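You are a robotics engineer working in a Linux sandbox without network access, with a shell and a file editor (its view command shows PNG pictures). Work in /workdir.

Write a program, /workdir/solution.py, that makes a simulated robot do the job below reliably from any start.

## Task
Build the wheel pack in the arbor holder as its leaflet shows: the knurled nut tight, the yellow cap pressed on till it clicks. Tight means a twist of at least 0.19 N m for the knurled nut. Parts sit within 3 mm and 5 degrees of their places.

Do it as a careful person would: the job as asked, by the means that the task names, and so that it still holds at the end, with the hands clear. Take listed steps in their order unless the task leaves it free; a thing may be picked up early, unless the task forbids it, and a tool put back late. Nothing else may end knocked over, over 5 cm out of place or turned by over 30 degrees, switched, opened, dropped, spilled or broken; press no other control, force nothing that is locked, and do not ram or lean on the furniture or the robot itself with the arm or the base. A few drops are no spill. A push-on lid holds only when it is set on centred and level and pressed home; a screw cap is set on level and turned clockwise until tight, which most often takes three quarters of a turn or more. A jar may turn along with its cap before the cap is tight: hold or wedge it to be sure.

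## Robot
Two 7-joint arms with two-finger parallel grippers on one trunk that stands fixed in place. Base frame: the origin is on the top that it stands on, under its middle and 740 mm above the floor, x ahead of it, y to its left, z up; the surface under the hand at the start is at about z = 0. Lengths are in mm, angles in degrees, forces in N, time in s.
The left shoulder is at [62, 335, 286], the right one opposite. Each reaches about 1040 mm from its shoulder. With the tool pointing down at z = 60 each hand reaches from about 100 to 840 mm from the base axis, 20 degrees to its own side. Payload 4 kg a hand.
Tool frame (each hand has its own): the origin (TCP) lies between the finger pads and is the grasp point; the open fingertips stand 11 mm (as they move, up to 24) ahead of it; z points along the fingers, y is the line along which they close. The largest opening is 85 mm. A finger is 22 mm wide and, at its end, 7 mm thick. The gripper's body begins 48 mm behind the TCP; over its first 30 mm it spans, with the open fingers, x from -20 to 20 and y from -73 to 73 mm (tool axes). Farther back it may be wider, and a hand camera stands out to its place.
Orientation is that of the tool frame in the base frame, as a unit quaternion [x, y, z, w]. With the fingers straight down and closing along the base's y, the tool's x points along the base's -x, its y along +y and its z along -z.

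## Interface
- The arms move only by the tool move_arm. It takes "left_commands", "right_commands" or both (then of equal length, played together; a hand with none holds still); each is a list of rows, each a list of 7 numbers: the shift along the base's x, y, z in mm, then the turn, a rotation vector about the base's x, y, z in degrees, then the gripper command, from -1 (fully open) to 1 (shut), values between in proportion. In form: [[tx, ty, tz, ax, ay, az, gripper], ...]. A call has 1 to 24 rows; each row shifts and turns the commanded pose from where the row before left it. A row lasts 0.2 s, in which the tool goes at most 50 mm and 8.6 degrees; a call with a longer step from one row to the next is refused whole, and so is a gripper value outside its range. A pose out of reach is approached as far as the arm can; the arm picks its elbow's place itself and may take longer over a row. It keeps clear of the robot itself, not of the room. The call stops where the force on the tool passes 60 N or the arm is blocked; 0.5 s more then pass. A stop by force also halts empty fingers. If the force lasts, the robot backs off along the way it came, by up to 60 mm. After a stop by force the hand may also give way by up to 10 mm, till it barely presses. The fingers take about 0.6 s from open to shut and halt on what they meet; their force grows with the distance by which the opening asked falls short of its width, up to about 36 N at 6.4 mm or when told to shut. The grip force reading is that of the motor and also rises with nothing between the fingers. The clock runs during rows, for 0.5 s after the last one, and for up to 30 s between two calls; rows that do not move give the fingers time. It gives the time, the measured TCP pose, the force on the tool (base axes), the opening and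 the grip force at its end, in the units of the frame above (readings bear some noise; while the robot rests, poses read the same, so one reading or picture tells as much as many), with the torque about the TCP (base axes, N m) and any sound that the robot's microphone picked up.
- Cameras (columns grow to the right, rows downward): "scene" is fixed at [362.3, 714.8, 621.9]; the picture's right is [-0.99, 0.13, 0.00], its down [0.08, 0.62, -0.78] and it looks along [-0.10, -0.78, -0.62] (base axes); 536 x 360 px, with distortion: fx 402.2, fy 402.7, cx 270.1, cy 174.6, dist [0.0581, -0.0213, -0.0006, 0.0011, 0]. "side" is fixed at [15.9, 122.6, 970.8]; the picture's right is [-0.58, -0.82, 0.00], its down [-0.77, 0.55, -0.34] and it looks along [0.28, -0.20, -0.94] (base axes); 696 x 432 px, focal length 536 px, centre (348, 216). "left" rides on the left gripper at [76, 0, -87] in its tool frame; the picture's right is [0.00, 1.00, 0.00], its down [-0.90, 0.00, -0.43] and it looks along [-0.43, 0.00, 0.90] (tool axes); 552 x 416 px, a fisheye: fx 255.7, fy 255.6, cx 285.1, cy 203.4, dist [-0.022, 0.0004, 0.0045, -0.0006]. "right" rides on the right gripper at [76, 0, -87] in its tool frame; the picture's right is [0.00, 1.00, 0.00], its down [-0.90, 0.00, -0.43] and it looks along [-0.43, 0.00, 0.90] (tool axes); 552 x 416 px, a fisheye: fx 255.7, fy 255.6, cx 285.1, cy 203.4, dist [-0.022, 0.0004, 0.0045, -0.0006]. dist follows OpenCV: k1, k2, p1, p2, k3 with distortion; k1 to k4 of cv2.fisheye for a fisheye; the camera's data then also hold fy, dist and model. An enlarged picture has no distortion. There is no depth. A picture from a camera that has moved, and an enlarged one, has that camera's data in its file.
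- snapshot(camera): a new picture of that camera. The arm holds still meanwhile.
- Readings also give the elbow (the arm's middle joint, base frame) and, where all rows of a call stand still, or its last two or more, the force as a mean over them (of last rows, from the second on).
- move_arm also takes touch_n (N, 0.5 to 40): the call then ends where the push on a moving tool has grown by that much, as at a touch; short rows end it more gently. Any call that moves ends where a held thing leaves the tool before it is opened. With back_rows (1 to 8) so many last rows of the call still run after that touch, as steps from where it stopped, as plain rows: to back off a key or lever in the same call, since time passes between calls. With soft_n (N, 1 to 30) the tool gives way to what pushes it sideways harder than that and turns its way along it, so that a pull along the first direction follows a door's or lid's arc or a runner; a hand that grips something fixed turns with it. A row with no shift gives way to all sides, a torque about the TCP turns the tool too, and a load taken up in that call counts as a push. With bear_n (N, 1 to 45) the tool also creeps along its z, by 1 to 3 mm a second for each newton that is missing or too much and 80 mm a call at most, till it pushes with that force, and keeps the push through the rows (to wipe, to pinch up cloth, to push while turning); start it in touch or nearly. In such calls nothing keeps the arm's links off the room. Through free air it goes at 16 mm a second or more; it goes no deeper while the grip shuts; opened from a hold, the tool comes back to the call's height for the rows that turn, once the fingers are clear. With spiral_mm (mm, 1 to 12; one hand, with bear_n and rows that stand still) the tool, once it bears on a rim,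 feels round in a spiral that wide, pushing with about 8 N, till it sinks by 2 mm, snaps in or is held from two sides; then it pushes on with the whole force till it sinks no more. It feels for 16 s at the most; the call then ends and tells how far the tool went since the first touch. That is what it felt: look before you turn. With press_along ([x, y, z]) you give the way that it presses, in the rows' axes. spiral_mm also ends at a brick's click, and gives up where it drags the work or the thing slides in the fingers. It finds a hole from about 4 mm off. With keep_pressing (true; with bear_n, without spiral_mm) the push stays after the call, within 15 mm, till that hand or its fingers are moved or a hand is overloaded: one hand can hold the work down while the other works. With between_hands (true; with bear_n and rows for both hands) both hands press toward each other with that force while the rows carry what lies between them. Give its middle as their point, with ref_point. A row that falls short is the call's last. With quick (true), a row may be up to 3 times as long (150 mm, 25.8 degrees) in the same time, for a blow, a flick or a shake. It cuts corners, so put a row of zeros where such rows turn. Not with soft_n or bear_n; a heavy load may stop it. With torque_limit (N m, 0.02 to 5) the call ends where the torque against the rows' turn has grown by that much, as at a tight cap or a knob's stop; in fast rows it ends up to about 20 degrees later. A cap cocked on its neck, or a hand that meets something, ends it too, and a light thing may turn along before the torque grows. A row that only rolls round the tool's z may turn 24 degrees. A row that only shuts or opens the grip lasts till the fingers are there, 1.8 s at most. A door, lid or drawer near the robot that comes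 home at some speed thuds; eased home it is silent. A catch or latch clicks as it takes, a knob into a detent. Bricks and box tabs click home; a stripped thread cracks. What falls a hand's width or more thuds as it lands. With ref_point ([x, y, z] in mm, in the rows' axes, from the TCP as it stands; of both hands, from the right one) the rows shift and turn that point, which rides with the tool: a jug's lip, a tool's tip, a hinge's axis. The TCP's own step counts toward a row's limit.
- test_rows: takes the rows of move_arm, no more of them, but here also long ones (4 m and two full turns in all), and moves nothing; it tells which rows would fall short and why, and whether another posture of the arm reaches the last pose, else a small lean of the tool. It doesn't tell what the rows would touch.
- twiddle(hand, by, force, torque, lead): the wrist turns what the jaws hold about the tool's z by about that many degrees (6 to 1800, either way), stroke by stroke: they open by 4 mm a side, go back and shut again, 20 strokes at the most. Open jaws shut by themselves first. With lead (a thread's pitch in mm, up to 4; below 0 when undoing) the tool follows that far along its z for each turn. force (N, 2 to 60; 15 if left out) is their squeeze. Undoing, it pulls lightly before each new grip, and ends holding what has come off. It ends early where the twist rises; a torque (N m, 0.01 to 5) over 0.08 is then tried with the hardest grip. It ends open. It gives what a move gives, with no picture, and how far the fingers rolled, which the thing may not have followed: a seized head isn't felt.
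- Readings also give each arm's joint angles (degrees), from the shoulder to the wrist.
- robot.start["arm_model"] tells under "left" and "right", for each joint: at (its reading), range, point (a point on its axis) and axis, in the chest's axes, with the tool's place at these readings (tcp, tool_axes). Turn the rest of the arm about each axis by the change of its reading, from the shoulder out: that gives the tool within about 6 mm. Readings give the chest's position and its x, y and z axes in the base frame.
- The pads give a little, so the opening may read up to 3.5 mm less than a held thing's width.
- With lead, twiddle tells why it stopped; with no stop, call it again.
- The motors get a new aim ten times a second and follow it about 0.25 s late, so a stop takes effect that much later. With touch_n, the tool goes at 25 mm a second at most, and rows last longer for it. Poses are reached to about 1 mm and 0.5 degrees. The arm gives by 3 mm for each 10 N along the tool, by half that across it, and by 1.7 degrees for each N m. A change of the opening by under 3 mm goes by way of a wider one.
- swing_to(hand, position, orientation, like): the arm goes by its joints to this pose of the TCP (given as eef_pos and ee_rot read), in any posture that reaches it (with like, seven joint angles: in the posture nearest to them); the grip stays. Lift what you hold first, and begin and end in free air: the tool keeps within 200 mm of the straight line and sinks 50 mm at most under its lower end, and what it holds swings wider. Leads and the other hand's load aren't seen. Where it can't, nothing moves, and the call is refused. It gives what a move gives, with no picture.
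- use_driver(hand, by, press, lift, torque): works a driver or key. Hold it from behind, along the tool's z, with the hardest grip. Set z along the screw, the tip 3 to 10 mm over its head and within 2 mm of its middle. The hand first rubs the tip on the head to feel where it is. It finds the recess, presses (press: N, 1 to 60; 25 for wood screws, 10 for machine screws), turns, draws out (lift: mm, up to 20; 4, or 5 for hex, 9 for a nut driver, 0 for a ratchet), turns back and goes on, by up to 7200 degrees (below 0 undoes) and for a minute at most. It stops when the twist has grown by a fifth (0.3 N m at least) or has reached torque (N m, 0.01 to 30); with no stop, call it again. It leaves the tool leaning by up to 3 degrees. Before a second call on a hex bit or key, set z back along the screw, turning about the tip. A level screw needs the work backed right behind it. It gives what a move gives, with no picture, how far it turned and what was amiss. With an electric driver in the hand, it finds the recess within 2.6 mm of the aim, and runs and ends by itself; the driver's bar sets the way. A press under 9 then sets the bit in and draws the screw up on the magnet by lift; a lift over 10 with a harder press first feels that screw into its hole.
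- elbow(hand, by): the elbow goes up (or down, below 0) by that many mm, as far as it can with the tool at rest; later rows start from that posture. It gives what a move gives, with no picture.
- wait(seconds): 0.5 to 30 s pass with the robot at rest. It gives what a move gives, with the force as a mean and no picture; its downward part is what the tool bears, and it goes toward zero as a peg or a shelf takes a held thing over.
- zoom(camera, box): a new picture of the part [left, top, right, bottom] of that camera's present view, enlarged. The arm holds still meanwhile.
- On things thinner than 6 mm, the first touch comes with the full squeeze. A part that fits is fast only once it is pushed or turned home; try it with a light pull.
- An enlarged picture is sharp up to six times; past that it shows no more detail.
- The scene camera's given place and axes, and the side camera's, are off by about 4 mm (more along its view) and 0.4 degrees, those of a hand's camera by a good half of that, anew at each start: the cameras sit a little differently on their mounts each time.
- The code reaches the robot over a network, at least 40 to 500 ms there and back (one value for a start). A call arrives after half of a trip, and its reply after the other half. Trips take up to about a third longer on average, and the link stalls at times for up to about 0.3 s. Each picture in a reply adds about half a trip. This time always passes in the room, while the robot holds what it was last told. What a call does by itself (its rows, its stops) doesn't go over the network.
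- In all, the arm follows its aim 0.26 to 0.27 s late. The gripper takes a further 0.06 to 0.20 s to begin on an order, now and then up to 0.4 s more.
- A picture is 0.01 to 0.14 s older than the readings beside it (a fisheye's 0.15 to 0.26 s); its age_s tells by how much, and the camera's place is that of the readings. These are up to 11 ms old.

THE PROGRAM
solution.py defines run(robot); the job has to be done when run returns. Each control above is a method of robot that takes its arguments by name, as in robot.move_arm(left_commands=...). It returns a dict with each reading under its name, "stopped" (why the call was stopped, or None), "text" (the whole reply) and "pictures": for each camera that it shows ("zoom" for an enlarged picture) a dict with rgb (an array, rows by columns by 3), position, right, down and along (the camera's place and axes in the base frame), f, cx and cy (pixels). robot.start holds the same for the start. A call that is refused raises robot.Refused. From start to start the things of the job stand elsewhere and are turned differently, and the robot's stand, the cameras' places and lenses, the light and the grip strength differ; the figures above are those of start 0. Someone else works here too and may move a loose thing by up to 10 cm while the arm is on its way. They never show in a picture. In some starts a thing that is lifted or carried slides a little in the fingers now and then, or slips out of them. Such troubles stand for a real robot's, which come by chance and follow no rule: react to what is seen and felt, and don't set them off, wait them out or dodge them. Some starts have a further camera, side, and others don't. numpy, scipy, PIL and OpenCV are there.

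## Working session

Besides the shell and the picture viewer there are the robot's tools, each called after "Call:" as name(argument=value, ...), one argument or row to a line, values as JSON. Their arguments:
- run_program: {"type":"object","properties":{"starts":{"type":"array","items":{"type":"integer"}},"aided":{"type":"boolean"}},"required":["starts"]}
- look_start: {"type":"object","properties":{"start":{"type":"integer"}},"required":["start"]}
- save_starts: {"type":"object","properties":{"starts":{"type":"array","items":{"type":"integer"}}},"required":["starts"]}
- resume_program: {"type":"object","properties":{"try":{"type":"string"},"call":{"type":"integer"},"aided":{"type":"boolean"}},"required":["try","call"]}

Start 0 reads:
t: 0.0
left_eef_pos: [452.5, 80.9, 302.0]
left_ee_rot: [0.0, 1.0, 0.0, 0.0]
left_force: [0.1, -0.7, -0.7]
left_ft_torque: [-0.01, 0.01, 0.0]
left_grip_width: 85.3
left_gripper_force: 0.0
left_joint angles: [19.7, 23.4, -19.3, 79.3, 7.7, 78.6, 141.0]
left_elbow: [216.7, 279.7, 670.5]
right_eef_pos: [400.0, -226.8, 303.6]
right_ee_rot: [0.0, 1.0, 0.0, 0.001]
right_force: [0.1, 0.8, 0.4]
right_ft_torque: [-0.02, 0.02, -0.03]
right_grip_width: 85.1
right_gripper_force: 0.1
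right_joint angles: [-38.2, 20.7, -73.8, 97.8, 20.4, 77.0, 140.7]
right_elbow: [166.8, -426.8, 680.6]
chest position: [0.1, 0.0, 285.8]
chest axes: [[1.0, 0.0004, 0.0], [-0.0004, 1.0, 0.0], [0.0, 0.0, 1.0]]
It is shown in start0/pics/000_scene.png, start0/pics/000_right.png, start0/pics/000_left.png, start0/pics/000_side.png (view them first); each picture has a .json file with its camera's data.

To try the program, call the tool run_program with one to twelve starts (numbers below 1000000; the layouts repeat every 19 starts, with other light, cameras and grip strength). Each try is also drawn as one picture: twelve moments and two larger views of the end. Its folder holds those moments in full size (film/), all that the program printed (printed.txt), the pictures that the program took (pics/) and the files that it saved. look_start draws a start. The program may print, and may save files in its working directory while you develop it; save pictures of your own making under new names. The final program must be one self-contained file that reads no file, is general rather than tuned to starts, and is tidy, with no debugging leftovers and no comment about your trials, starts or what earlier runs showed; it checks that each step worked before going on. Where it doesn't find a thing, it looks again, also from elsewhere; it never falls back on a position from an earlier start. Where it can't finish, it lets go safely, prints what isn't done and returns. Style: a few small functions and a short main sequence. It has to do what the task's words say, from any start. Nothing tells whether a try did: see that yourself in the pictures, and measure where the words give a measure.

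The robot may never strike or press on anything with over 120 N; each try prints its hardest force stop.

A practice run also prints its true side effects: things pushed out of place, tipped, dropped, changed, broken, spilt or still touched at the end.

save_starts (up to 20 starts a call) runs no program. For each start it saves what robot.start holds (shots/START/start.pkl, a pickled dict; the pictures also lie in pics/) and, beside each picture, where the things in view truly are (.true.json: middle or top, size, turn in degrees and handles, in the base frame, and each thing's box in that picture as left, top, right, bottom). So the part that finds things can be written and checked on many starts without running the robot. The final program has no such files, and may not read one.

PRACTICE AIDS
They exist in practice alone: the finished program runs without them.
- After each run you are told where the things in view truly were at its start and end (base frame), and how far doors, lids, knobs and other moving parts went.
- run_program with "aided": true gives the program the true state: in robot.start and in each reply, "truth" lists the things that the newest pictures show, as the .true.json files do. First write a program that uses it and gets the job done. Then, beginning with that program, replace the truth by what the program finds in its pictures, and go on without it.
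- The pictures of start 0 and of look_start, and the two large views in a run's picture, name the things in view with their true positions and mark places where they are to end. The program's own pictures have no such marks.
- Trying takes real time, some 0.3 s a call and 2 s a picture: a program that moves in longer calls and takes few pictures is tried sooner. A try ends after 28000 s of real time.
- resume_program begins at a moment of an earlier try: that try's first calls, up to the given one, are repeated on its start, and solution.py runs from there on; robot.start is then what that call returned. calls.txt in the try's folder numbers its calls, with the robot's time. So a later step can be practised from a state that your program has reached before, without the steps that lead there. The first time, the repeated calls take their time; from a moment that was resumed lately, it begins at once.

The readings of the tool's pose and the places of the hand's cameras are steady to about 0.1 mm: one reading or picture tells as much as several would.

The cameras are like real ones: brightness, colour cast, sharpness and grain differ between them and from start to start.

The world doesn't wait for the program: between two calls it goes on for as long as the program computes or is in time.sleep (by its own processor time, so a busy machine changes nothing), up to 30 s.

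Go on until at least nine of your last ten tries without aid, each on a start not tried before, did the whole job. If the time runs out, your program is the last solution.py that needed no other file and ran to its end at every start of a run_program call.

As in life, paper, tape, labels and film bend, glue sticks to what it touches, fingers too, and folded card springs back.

```bash
cd /workdir; ls -laR . | head -60; cat start0/pics/*.json; nproc; free -g; python3 -c "import cv2, numpy, scipy; print(cv2.__version__, numpy.__version__, scipy.__version__)"
```

```text
.:
total 16
drwxr-xr-x  4 agent agent 4096 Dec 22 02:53 .
drwxr-xr-x 22 root  root  4096 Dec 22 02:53 ..
drwxr-xr-x  2 agent agent 4096 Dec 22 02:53 pics
drwxr-xr-x  3 agent agent 4096 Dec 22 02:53 start0

./pics:
total 8
drwxr-xr-x 2 agent agent 4096 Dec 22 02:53 .
drwxr-xr-x 4 agent agent 4096 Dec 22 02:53 ..

./start0:
total 12
drwxr-xr-x 3 agent agent 4096 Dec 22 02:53 .
drwxr-xr-x 4 agent agent 4096 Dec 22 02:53 ..
drwxr-xr-x 2 agent agent 4096 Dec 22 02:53 pics

./start0/pics:
total 1304
drwxr-xr-x 2 agent agent   4096 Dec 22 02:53 .
drwxr-xr-x 3 agent agent   4096 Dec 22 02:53 ..
-rw-r--r-- 1 agent agent    265 Jan  1  1970 000_left.json
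-rw-r--r-- 1 agent agent 311650 Jan  1  1970 000_left.png
-rw-r--r-- 1 agent agent    269 Jan  1  1970 000_right.json
-rw-r--r-- 1 agent agent 292244 Jan  1  1970 000_right.png
-rw-r--r-- 1 agent agent    274 Jan  1  1970 000_scene.json
-rw-r--r-- 1 agent agent 282049 Jan  1  1970 000_scene.png
-rw-r--r-- 1 agent agent    193 Jan  1  1970 000_side.json
-rw-r--r-- 1 agent agent 414749 Jan  1  1970 000_side.png
{"position": [377.7, 80.0, 388.3], "right": [-0.0011, 1.0, 0.0014], "down": [0.9033, 0.0003, 0.429], "along": [0.429, 0.0017, -0.9033], "f": 255.7, "cx": 285.1, "cy": 203.4, "fy": 255.6, "dist": [-0.022, 0.0004, 0.0045, -0.0006], "model": "fisheye", "age_s": 0.186}{"position": [324.8, -226.7, 390.6], "right": [-0.0016, 1.0, 0.0017], "down": [0.9028, 0.0007, 0.4302], "along": [0.4302, 0.0022, -0.9028], "f": 255.7, "cx": 285.1, "cy": 203.4, "fy": 255.6, "dist": [-0.022, 0.0004, 0.0045, -0.0006], "model": "fisheye", "age_s": 0.179}{"position": [362.3, 714.8, 621.9], "right": [-0.9919, 0.1269, 0.0], "down": [0.0789, 0.6168, -0.7831], "along": [-0.0994, -0.7768, -0.6218], "f": 402.2, "cx": 270.1, "cy": 174.6, "fy": 402.7, "dist": [0.0581, -0.0213, -0.0006, 0.0011, 0], "model": "radial", "age_s": 0.141}{"position": [15.9, 122.6, 970.8], "right": [-0.5793, -0.8151, 0.0], "down": [-0.767, 0.5451, -0.3386], "along": [0.276, -0.1961, -0.9409], "f": 535.9, "cx": 348.0, "cy": 216.0, "age_s": 0.127}2
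               total        used        free      shared  buff/cache   available
Mem:               3           0           3           0           0           3
Swap:              0           0           0
4.12.0 2.3.5 1.16.1
```

View /workdir/start0/pics/000_scene.png

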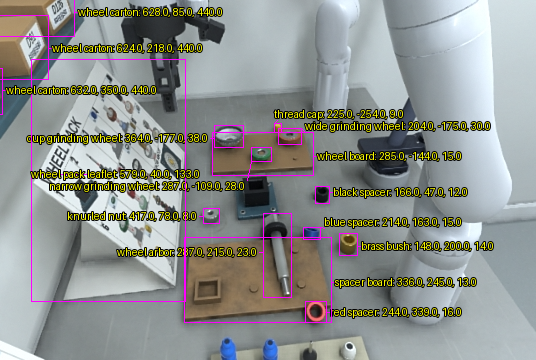

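View /workdir/start0/pics/000_right.png

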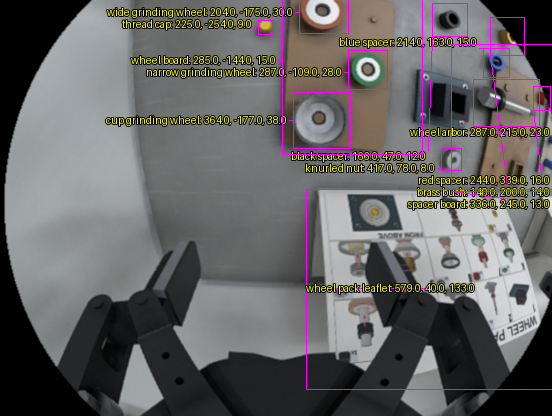

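View /workdir/start0/pics/000_left.png

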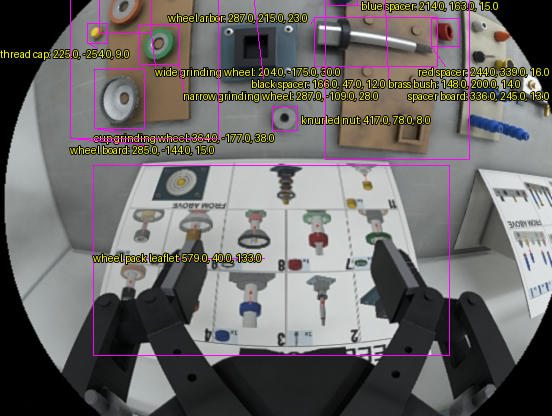

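View /workdir/start0/pics/000_side.png

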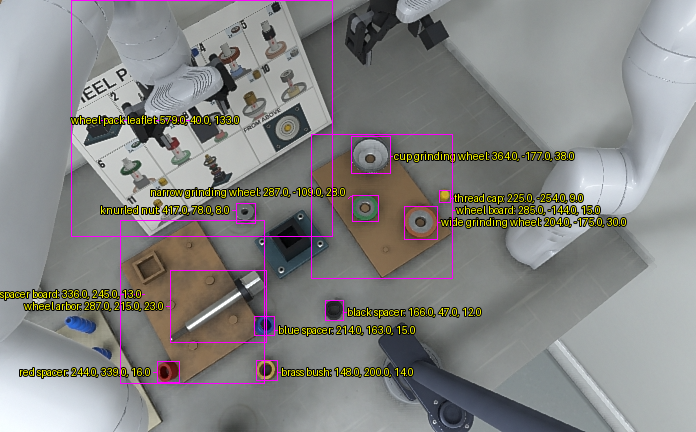

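Call:
save_starts(
  starts=[0,1,2,3,4,5,6,7,8,9,10,11,12,13,14,15,16,17,18],
)

```text
shots/0: start.pkl, pics/000_scene.true.json, pics/000_right.true.json, pics/000_left.true.json, pics/000_side.true.json
shots/1: start.pkl, pics/000_scene.true.json, pics/000_right.true.json, pics/000_left.true.json, pics/000_side.true.json
shots/2: start.pkl, pics/000_scene.true.json, pics/000_right.true.json, pics/000_left.true.json, pics/000_side.true.json
shots/3: start.pkl, pics/000_scene.true.json, pics/000_right.true.json, pics/000_left.true.json, pics/000_side.true.json
shots/4: start.pkl, pics/000_scene.true.json, pics/000_right.true.json, pics/000_left.true.json, pics/000_side.true.json
shots/5: start.pkl, pics/000_scene.true.json, pics/000_right.true.json, pics/000_left.true.json, pics/000_side.true.json
shots/6: start.pkl, pics/000_scene.true.json, pics/000_right.true.json, pics/000_left.true.json, pics/000_side.true.json
shots/7: start.pkl, pics/000_scene.true.json, pics/000_right.true.json, pics/000_left.true.json, pics/000_side.true.json
shots/8: start.pkl, pics/000_scene.true.json, pics/000_right.true.json, pics/000_left.true.json, pics/000_side.true.json
shots/9: start.pkl, pics/000_scene.true.json, pics/000_right.true.json, pics/000_left.true.json, pics/000_side.true.json
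shots/10: start.pkl, pics/000_scene.true.json, pics/000_right.true.json, pics/000_left.true.json, pics/000_side.true.json
shots/11: start.pkl, pics/000_scene.true.json, pics/000_right.true.json, pics/000_left.true.json, pics/000_side.true.json
shots/12: start.pkl, pics/000_scene.true.json, pics/000_right.true.json, pics/000_left.true.json, pics/000_side.true.json
shots/13: start.pkl, pics/000_scene.true.json, pics/000_right.true.json, pics/000_left.true.json, pics/000_side.true.json
shots/14: start.pkl, pics/000_scene.true.json, pics/000_right.true.json, pics/000_left.true.json, pics/000_side.true.json
shots/15: start.pkl, pics/000_scene.true.json, pics/000_right.true.json, pics/000_left.true.json, pics/000_side.true.json
shots/16: start.pkl, pics/000_scene.true.json, pics/000_right.true.json, pics/000_left.true.json, pics/000_side.true.json
shots/17: start.pkl, pics/000_scene.true.json, pics/000_right.true.json, pics/000_left.true.json, pics/000_side.true.json
shots/18: start.pkl, pics/000_scene.true.json, pics/000_right.true.json, pics/000_left.true.json, pics/000_side.true.json
```

```bash
cd /workdir; ls shots/0 shots/0/pics; cat shots/0/pics/000_scene.true.json; echo; python3 -c "
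import pickle
s=pickle.load(open('shots/0/start.pkl','rb'))
for k,v in s.items():
    if k=='pictures':
        for c,p in v.items(): print(c,{a:(b if a!='rgb' else b.shape) for a,b in p.items()})
    else: print(k,repr(v))
"
```

```text
shots/0:
pics
start.pkl

shots/0/pics:
000_left.json
000_left.png
000_left.true.json
000_right.json
000_right.png
000_right.true.json
000_scene.json
000_scene.png
000_scene.true.json
000_side.json
000_side.png
000_side.true.json
{"time_s": 0.0, "things": [{"name": "wheel arbor", "centre": [287.0, 215.0, 23.0], "size": [48.0, 48.0, 184.0], "yaw": 0.0, "tilt": 91, "foot_top_z": [-12.0, 58.0], "box": [263, 213, 291, 297]}, {"name": "blue spacer", "centre": [214.0, 163.0, 15.0], "size": [32.0, 32.0, 15.0], "yaw": -7.0, "tilt": 33, "foot_top_z": [-3.0, 32.0], "box": [303, 227, 320, 239]}, {"name": "wide grinding wheel", "centre": [204.0, -175.0, 30.0], "size": [60.0, 60.0, 12.0], "yaw": -93.0, "tilt": 0, "foot_top_z": [24.0, 36.0], "box": [278, 128, 301, 144]}, {"name": "black spacer", "centre": [166.0, 47.0, 12.0], "size": [32.0, 32.0, 24.0], "yaw": 24.0, "tilt": 0, "foot_top_z": [0.0, 24.0], "box": [315, 186, 329, 203]}, {"name": "narrow grinding wheel", "centre": [287.0, -109.0, 28.0], "size": [50.0, 50.0, 8.0], "yaw": -93.0, "tilt": 0, "foot_top_z": [24.0, 32.0], "box": [251, 147, 271, 161]}, {"name": "red spacer", "centre": [244.0, 339.0, 16.0], "size": [32.0, 32.0, 18.0], "yaw": -75.0, "tilt": 30, "foot_top_z": [-2.0, 33.0], "box": [305, 301, 326, 322]}, {"name": "cup grinding wheel", "centre": [364.0, -177.0, 38.0], "size": [75.0, 75.0, 28.0], "yaw": -93.0, "tilt": 0, "foot_top_z": [24.0, 52.0], "box": [214, 125, 243, 147]}, {"name": "brass bush", "centre": [148.0, 200.0, 14.0], "size": [32.0, 32.0, 28.0], "yaw": 144.0, "tilt": 0, "foot_top_z":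 [0.0, 28.0], "box": [339, 233, 357, 255]}, {"name": "knurled nut", "centre": [417.0, 78.0, 8.0], "size": [34.0, 34.0, 16.0], "yaw": -128.0, "tilt": 0, "foot_top_z": [0.0, 16.0], "box": [203, 208, 219, 223]}, {"name": "thread cap", "centre": [225.0, -254.0, 9.0], "size": [19.0, 19.0, 18.0], "yaw": -115.0, "tilt": 0, "foot_top_z": [0.0, 18.0], "box": [274, 123, 281, 132]}, {"name": "wheel carton", "centre": [628.0, 85.0, 440.0], "size": [85.0, 85.0, 40.0], "yaw": -94.0, "tilt": 0, "foot_top_z": [420.0, 460.0], "box": [-14, -14, 74, 36]}, {"name": "wheel pack leaflet", "centre": [579.0, 40.0, 133.0], "size": [420.0, 193.0, 265.0], "yaw": -90.0, "tilt": 0, "foot_top_z": [0.0, 265.0], "box": [31, 59, 185, 301]}, {"name": "wheel carton", "centre": [624.0, 218.0, 440.0], "size": [85.0, 85.0, 40.0], "yaw": -86.0, "tilt": 0, "foot_top_z": [420.0, 460.0], "box": [-14, 15, 48, 79]}, {"name": "wheel board", "centre": [285.0, -144.0, 15.0], "size": [160.0, 250.0, 29.0], "yaw": -93.0, "tilt": 0, "foot_top_z": [0.0, 29.0], "box": [212, 132, 313, 175]}, {"name": "wheel carton", "centre": [632.0, 350.0, 440.0], "size": [85.0, 85.0, 40.0], "yaw": -90.0, "tilt": 0, "foot_top_z": [420.0, 460.0], "box": [-13, 68, 2, 114]}, {"name": "spacer board", "centre": [336.0, 245.0, 13.0], "size": [160.0, 250.0, 26.0], "yaw": -92.0, "tilt": 0, "foot_top_z": [0.0, 26.0], "box": [184, 237, 331, 322]}]}
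stopped None
text 't: 0.0\nleft_eef_pos: [452.5, 80.9, 302.0]\nleft_ee_rot: [0.0, 1.0, 0.0, 0.0]\nleft_force: [0.1, -0.7, -0.7]\nleft_ft_torque: [-0.01, 0.01, 0.0]\nleft_grip_width: 85.3\nleft_gripper_force: 0.0\nleft_joint angles: [19.7, 23.4, -19.3, 79.3, 7.7, 78.6, 141.0]\nleft_elbow: [216.7, 279.7, 670.5]\nright_eef_pos: [400.0, -226.8, 303.6]\nright_ee_rot: [0.0, 1.0, 0.0, 0.001]\nright_force: [0.1, 0.8, 0.4]\nright_ft_torque: [-0.02, 0.02, -0.03]\nright_grip_width: 85.1\nright_gripper_force: 0.1\nright_joint angles: [-38.2, 20.7, -73.8, 97.8, 20.4, 77.0, 140.7]\nright_elbow: [166.8, -426.8, 680.6]\nchest position: [0.1, 0.0, 285.8]\nchest axes: [[1.0, 0.0004, 0.0], [-0.0004, 1.0, 0.0], [0.0, 0.0, 1.0]]'
t 0.0
left_eef_pos [452.5, 80.9, 302.0]
left_ee_rot [0.0, 1.0, 0.0, 0.0]
left_force [0.1, -0.7, -0.7]
left_ft_torque [-0.01, 0.01, 0.0]
left_grip_width 85.3
left_gripper_force 0.0
left_joint angles [19.7, 23.4, -19.3, 79.3, 7.7, 78.6, 141.0]
left_elbow [216.7, 279.7, 670.5]
right_eef_pos [400.0, -226.8, 303.6]
right_ee_rot [0.0, 1.0, 0.0, 0.001]
right_force [0.1, 0.8, 0.4]
right_ft_torque [-0.02, 0.02, -0.03]
right_grip_width 85.1
right_gripper_force 0.1
right_joint angles [-38.2, 20.7, -73.8, 97.8, 20.4, 77.0, 140.7]
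right_elbow [166.8, -426.8, 680.6]
chest position [0.1, 0.0, 285.8]
chest axes [[1.0, 0.0004, 0.0], [-0.0004, 1.0, 0.0], [0.0, 0.0, 1.0]]
scene {'position': array([362.3, 714.8, 621.9]), 'right': array([-0.9919,  0.1269,  0.    ]), 'down': array([ 0.0789,  0.6168, -0.7831]), 'along': array([-0.0994, -0.7768, -0.6218]), 'f': 402.2, 'cx': 270.1, 'cy': 174.6, 'fy': 402.7, 'dist': array([ 0.0581, -0.0213, -0.0006,  0.0011,  0.    ]), 'model': 'radial', 'age_s': 0.141, 'rgb': (360, 536, 3)}
right {'position': array([ 324.8, -226.7,  390.6]), 'right': array([-0.0016,  1.    ,  0.0017]), 'down': array([9.028e-01, 7.000e-04, 4.302e-01]), 'along': array([ 0.4302,  0.0022, -0.9028]), 'f': 255.7, 'cx': 285.1, 'cy': 203.4, 'fy': 255.6, 'dist': array([-0.022 ,  0.0004,  0.0045, -0.0006]), 'model': 'fisheye', 'age_s': 0.179, 'rgb': (416, 552, 3)}
left {'position': array([377.7,  80. , 388.3]), 'right': array([-0.0011,  1.    ,  0.0014]), 'down': array([9.033e-01, 3.000e-04, 4.290e-01]), 'along': array([ 0.429 ,  0.0017, -0.9033]), 'f': 255.7, 'cx': 285.1, 'cy': 203.4, 'fy': 255.6, 'dist': array([-0.022 ,  0.0004,  0.0045, -0.0006]), 'model': 'fisheye', 'age_s': 0.186, 'rgb': (416, 552, 3)}
side {'position': array([ 15.9, 122.6, 970.8]), 'right': array([-0.5793, -0.8151,  0.    ]), 'down': array([-0.767 ,  0.5451, -0.3386]), 'along': array([ 0.276 , -0.1961, -0.9409]), 'f': 535.9, 'cx': 348.0, 'cy': 216.0, 'age_s': 0.127, 'rgb': (432, 696, 3)}
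arm_model {'left': {'at': [19.68, 23.38, -19.28, 79.32, 7.68, 78.59, 140.97], 'range': [[-175.0, 175.0], [-126.0, 126.0], [-175.0, 175.0], [2.0, 145.0], [-175.0, 175.0], [-117.0, 117.0], [-175.0, 175.0]], 'point': [[60.0, 330.0, -128.3], [61.8, 335.1, 0.0], [142.6, 313.0, 193.1], [217.3, 279.8, 387.1], [372.2, 146.2, 346.7], [452.8, 80.7, 325.7], [452.7, 80.6, 158.3]], 'axis': [[0.0, 0.0, -1.0], [0.3367, 0.9416, 0.0], [0.3736, -0.1336, 0.9179], [0.6032, 0.7868, -0.131], [0.7617, -0.617, -0.1979], [0.6294, 0.7771, 0.0], [-0.0001, 0.0, -1.0]], 'slides': [False, False, False, False, False, False, False], 'tcp': [452.7, 80.6, 16.2], 'tool_axes': [[-1.0, -0.0004, 0.0001], [-0.0004, 1.0, 0.0], [-0.0001, 0.0, -1.0]]}, 'right': {'at': [-38.18, 20.74, -73.81, 97.79, 20.45, 76.97, 140.67], 'range': [[-175.0, 175.0], [-126.0, 126.0], [-175.0, 175.0], [2.0, 145.0], [-175.0, 175.0], [-117.0, 117.0], [-175.0, 175.0]], 'point': [[60.0, -330.0, -128.3], [56.7, -334.2, 0.0], [111.3, -385.3, 196.8], [166.5, -426.4, 395.7], [320.1, -292.7, 351.1], [399.8, -227.1, 327.3], [399.9, -226.9, 159.8]], 'axis': [[0.0, 0.0, 1.0], [0.6181, 0.7861, 0.0], [-0.2784, 0.2189, -0.9352], [-0.5336, 0.7743, 0.3401], [-0.7535, -0.6179, 0.2245], [-0.6342, 0.7732, -0.0004], [-0.001, -0.0003, 1.0]], 'slides': [False, False, False, False, False, False, False], 'tcp': [400.0, -226.9, 17.8], 'tool_axes': [[-1.0, -0.0004, -0.001], [-0.0004, 1.0, 0.0003], [0.001, 0.0003, -1.0]]}}
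```

```bash
cd /workdir; python3 -c "
from PIL import Image, ImageDraw
import pickle
ims=[]
for i in range(19):
    s=pickle.load(open(f'shots/{i}/start.pkl','rb'))
    im=Image.fromarray(s['pictures']['scene']['rgb']); d=ImageDraw.Draw(im); d.text((5,5),str(i),fill=(255,255,0)); ims.append(im)
    print(i,im.size,s['left_eef_pos'],s['right_eef_pos'],s['chest position'],[ (c,p['rgb'].shape, [round(x) for x in p['position']]) for c,p in s['pictures'].items()])
for k in range(0,19,9):
    W=Image.new('RGB',(3*600,3*400))
    for j,im in enumerate(ims[k:k+9]): W.paste(im,((j%3)*600,(j//3)*400))
    W.save(f'/tmp/m{k}.png')
"
```

```text
0 (536, 360) [452.5, 80.9, 302.0] [400.0, -226.8, 303.6] [0.1, 0.0, 285.8] [('scene', (360, 536, 3), [362, 715, 622]), ('right', (416, 552, 3), [325, -227, 391]), ('left', (416, 552, 3), [378, 80, 388]), ('side', (432, 696, 3), [16, 123, 971])]
1 (536, 360) [437.9, 140.2, 273.7] [387.1, -248.5, 365.9] [0.1, -0.1, 285.8] [('scene', (360, 536, 3), [290, 609, 772]), ('right', (416, 552, 3), [311, -248, 453]), ('left', (416, 552, 3), [362, 141, 360]), ('side', (432, 696, 3), [117, -10, 1021])]
2 (536, 360) [442.7, 124.1, 286.9] [443.0, -314.9, 280.8] [0.1, 0.1, 285.9] [('scene', (360, 536, 3), [130, 661, 604]), ('right', (416, 552, 3), [367, -316, 367]), ('left', (416, 552, 3), [366, 124, 373]), ('side', (432, 696, 3), [-304, 1351, 644])]
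3 (536, 360) [459.0, -24.4, 365.9] [441.3, -458.2, 349.3] [0.0, -0.0, 285.7] [('scene', (360, 536, 3), [-300, 372, 778]), ('right', (416, 552, 3), [365, -459, 436]), ('left', (416, 552, 3), [382, -24, 452]), ('side', (432, 696, 3), [98, 778, 411])]
4 (536, 360) [358.4, 115.0, 355.7] [419.9, -188.1, 325.3] [0.1, -0.0, 285.7] [('scene', (360, 536, 3), [461, 743, 580]), ('right', (416, 552, 3), [345, -187, 412]), ('left', (416, 552, 3), [284, 114, 442]), ('side', (432, 696, 3), [8, 135, 950])]
5 (536, 360) [442.3, 126.2, 300.7] [425.1, -175.5, 352.6] [-0.0, 0.1, 285.7] [('scene', (360, 536, 3), [45, 805, 596]), ('right', (416, 552, 3), [349, -176, 440]), ('left', (416, 552, 3), [366, 127, 387]), ('side', (432, 696, 3), [546, 1204, 513])]
6 (536, 360) [543.3, -9.3, 286.3] [398.9, -369.0, 327.8] [0.1, 0.1, 285.7] [('scene', (360, 536, 3), [-58, 385, 896]), ('right', (416, 552, 3), [324, -369, 415]), ('left', (416, 552, 3), [468, -10, 372]), ('side', (432, 696, 3), [83, 820, 381])]
7 (536, 360) [427.6, 168.5, 346.5] [413.6, -201.2, 329.3] [0.1, 0.0, 285.7] [('scene', (360, 536, 3), [-16, -354, 944]), ('right', (416, 552, 3), [338, -202, 416]), ('left', (416, 552, 3), [351, 168, 432]), ('side', (432, 696, 3), [44, 926, 558])]
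8 (536, 360) [484.7, 245.6, 263.9] [399.6, -227.5, 314.4] [0.0, -0.1, 285.8] [('scene', (360, 536, 3), [341, 711, 803]), ('right', (416, 552, 3), [323, -228, 402]), ('left', (416, 552, 3), [408, 246, 350]), ('side', (432, 696, 3), [-248, 1139, 569])]
9 (536, 360) [360.4, 108.5, 362.4] [482.2, -250.7, 292.3] [-0.0, -0.1, 285.8] [('scene', (360, 536, 3), [-1, -426, 855]), ('right', (416, 552, 3), [407, -251, 379]), ('left', (416, 552, 3), [284, 107, 448]), ('side', (432, 696, 3), [123, 805, 436])]
10 (536, 360) [410.7, 206.7, 344.9] [447.5, -105.3, 300.8] [0.1, 0.0, 285.7] [('scene', (360, 536, 3), [174, 646, 775]), ('right', (416, 552, 3), [372, -105, 388]), ('left', (416, 552, 3), [336, 206, 431]), ('side', (432, 696, 3), [34, -40, 963])]
11 (536, 360) [369.4, 71.0, 358.5] [398.1, -230.3, 309.3] [-0.1, 0.1, 285.9] [('scene', (360, 536, 3), [-22, -415, 924]), ('right', (416, 552, 3), [321, -230, 396]), ('left', (416, 552, 3), [294, 72, 445]), ('side', (432, 696, 3), [140, 970, 427])]
12 (536, 360) [449.7, 95.6, 292.9] [371.6, -270.8, 351.5] [-0.1, 0.2, 285.8] [('scene', (360, 536, 3), [367, 741, 648]), ('right', (416, 552, 3), [296, -271, 439]), ('left', (416, 552, 3), [373, 95, 379]), ('side', (432, 696, 3), [64, -170, 1045])]
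13 (536, 360) [454.0, 74.0, 366.0] [477.5, -259.2, 286.1] [0.0, 0.1, 285.8] [('scene', (360, 536, 3), [332, 934, 948]), ('right', (416, 552, 3), [402, -260, 373]), ('left', (416, 552, 3), [377, 73, 452]), ('side', (432, 696, 3), [78, 806, 313])]
14 (536, 360) [459.7, 8.1, 366.1] [296.9, -351.1, 329.7] [0.1, -0.1, 285.7] [('scene', (360, 536, 3), [492, 427, 834]), ('right', (416, 552, 3), [221, -351, 417]), ('left', (416, 552, 3), [385, 9, 452]), ('side', (432, 696, 3), [59, 784, 342])]
15 (536, 360) [451.5, 87.6, 271.9] [473.8, -266.2, 328.5] [0.1, -0.0, 285.7] [('scene', (360, 536, 3), [603, 597, 658]), ('right', (416, 552, 3), [398, -266, 416]), ('left', (416, 552, 3), [376, 88, 358]), ('side', (432, 696, 3), [120, 819, 364])]
16 (536, 360) [410.2, 207.7, 272.8] [411.1, -206.0, 278.8] [0.3, -0.1, 285.7] [('scene', (360, 536, 3), [246, 784, 738]), ('right', (416, 552, 3), [335, -207, 366]), ('left', (416, 552, 3), [334, 208, 359]), ('side', (432, 696, 3), [-21, 201, 1020])]
17 (536, 360) [428.6, 166.6, 269.0] [397.6, -230.7, 350.7] [0.1, 0.0, 285.8] [('scene', (360, 536, 3), [231, 754, 682]), ('right', (416, 552, 3), [323, -231, 437]), ('left', (416, 552, 3), [354, 166, 355]), ('side', (432, 696, 3), [-20, 143, 963])]
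18 (536, 360) [456.0, 58.9, 366.1] [491.8, -379.7, 314.4] [0.2, 0.1, 285.8] [('scene', (360, 536, 3), [316, 478, 893]), ('right', (416, 552, 3), [416, -380, 401]), ('left', (416, 552, 3), [379, 59, 452]), ('side', (432, 696, 3), [45, 777, 374])]
```

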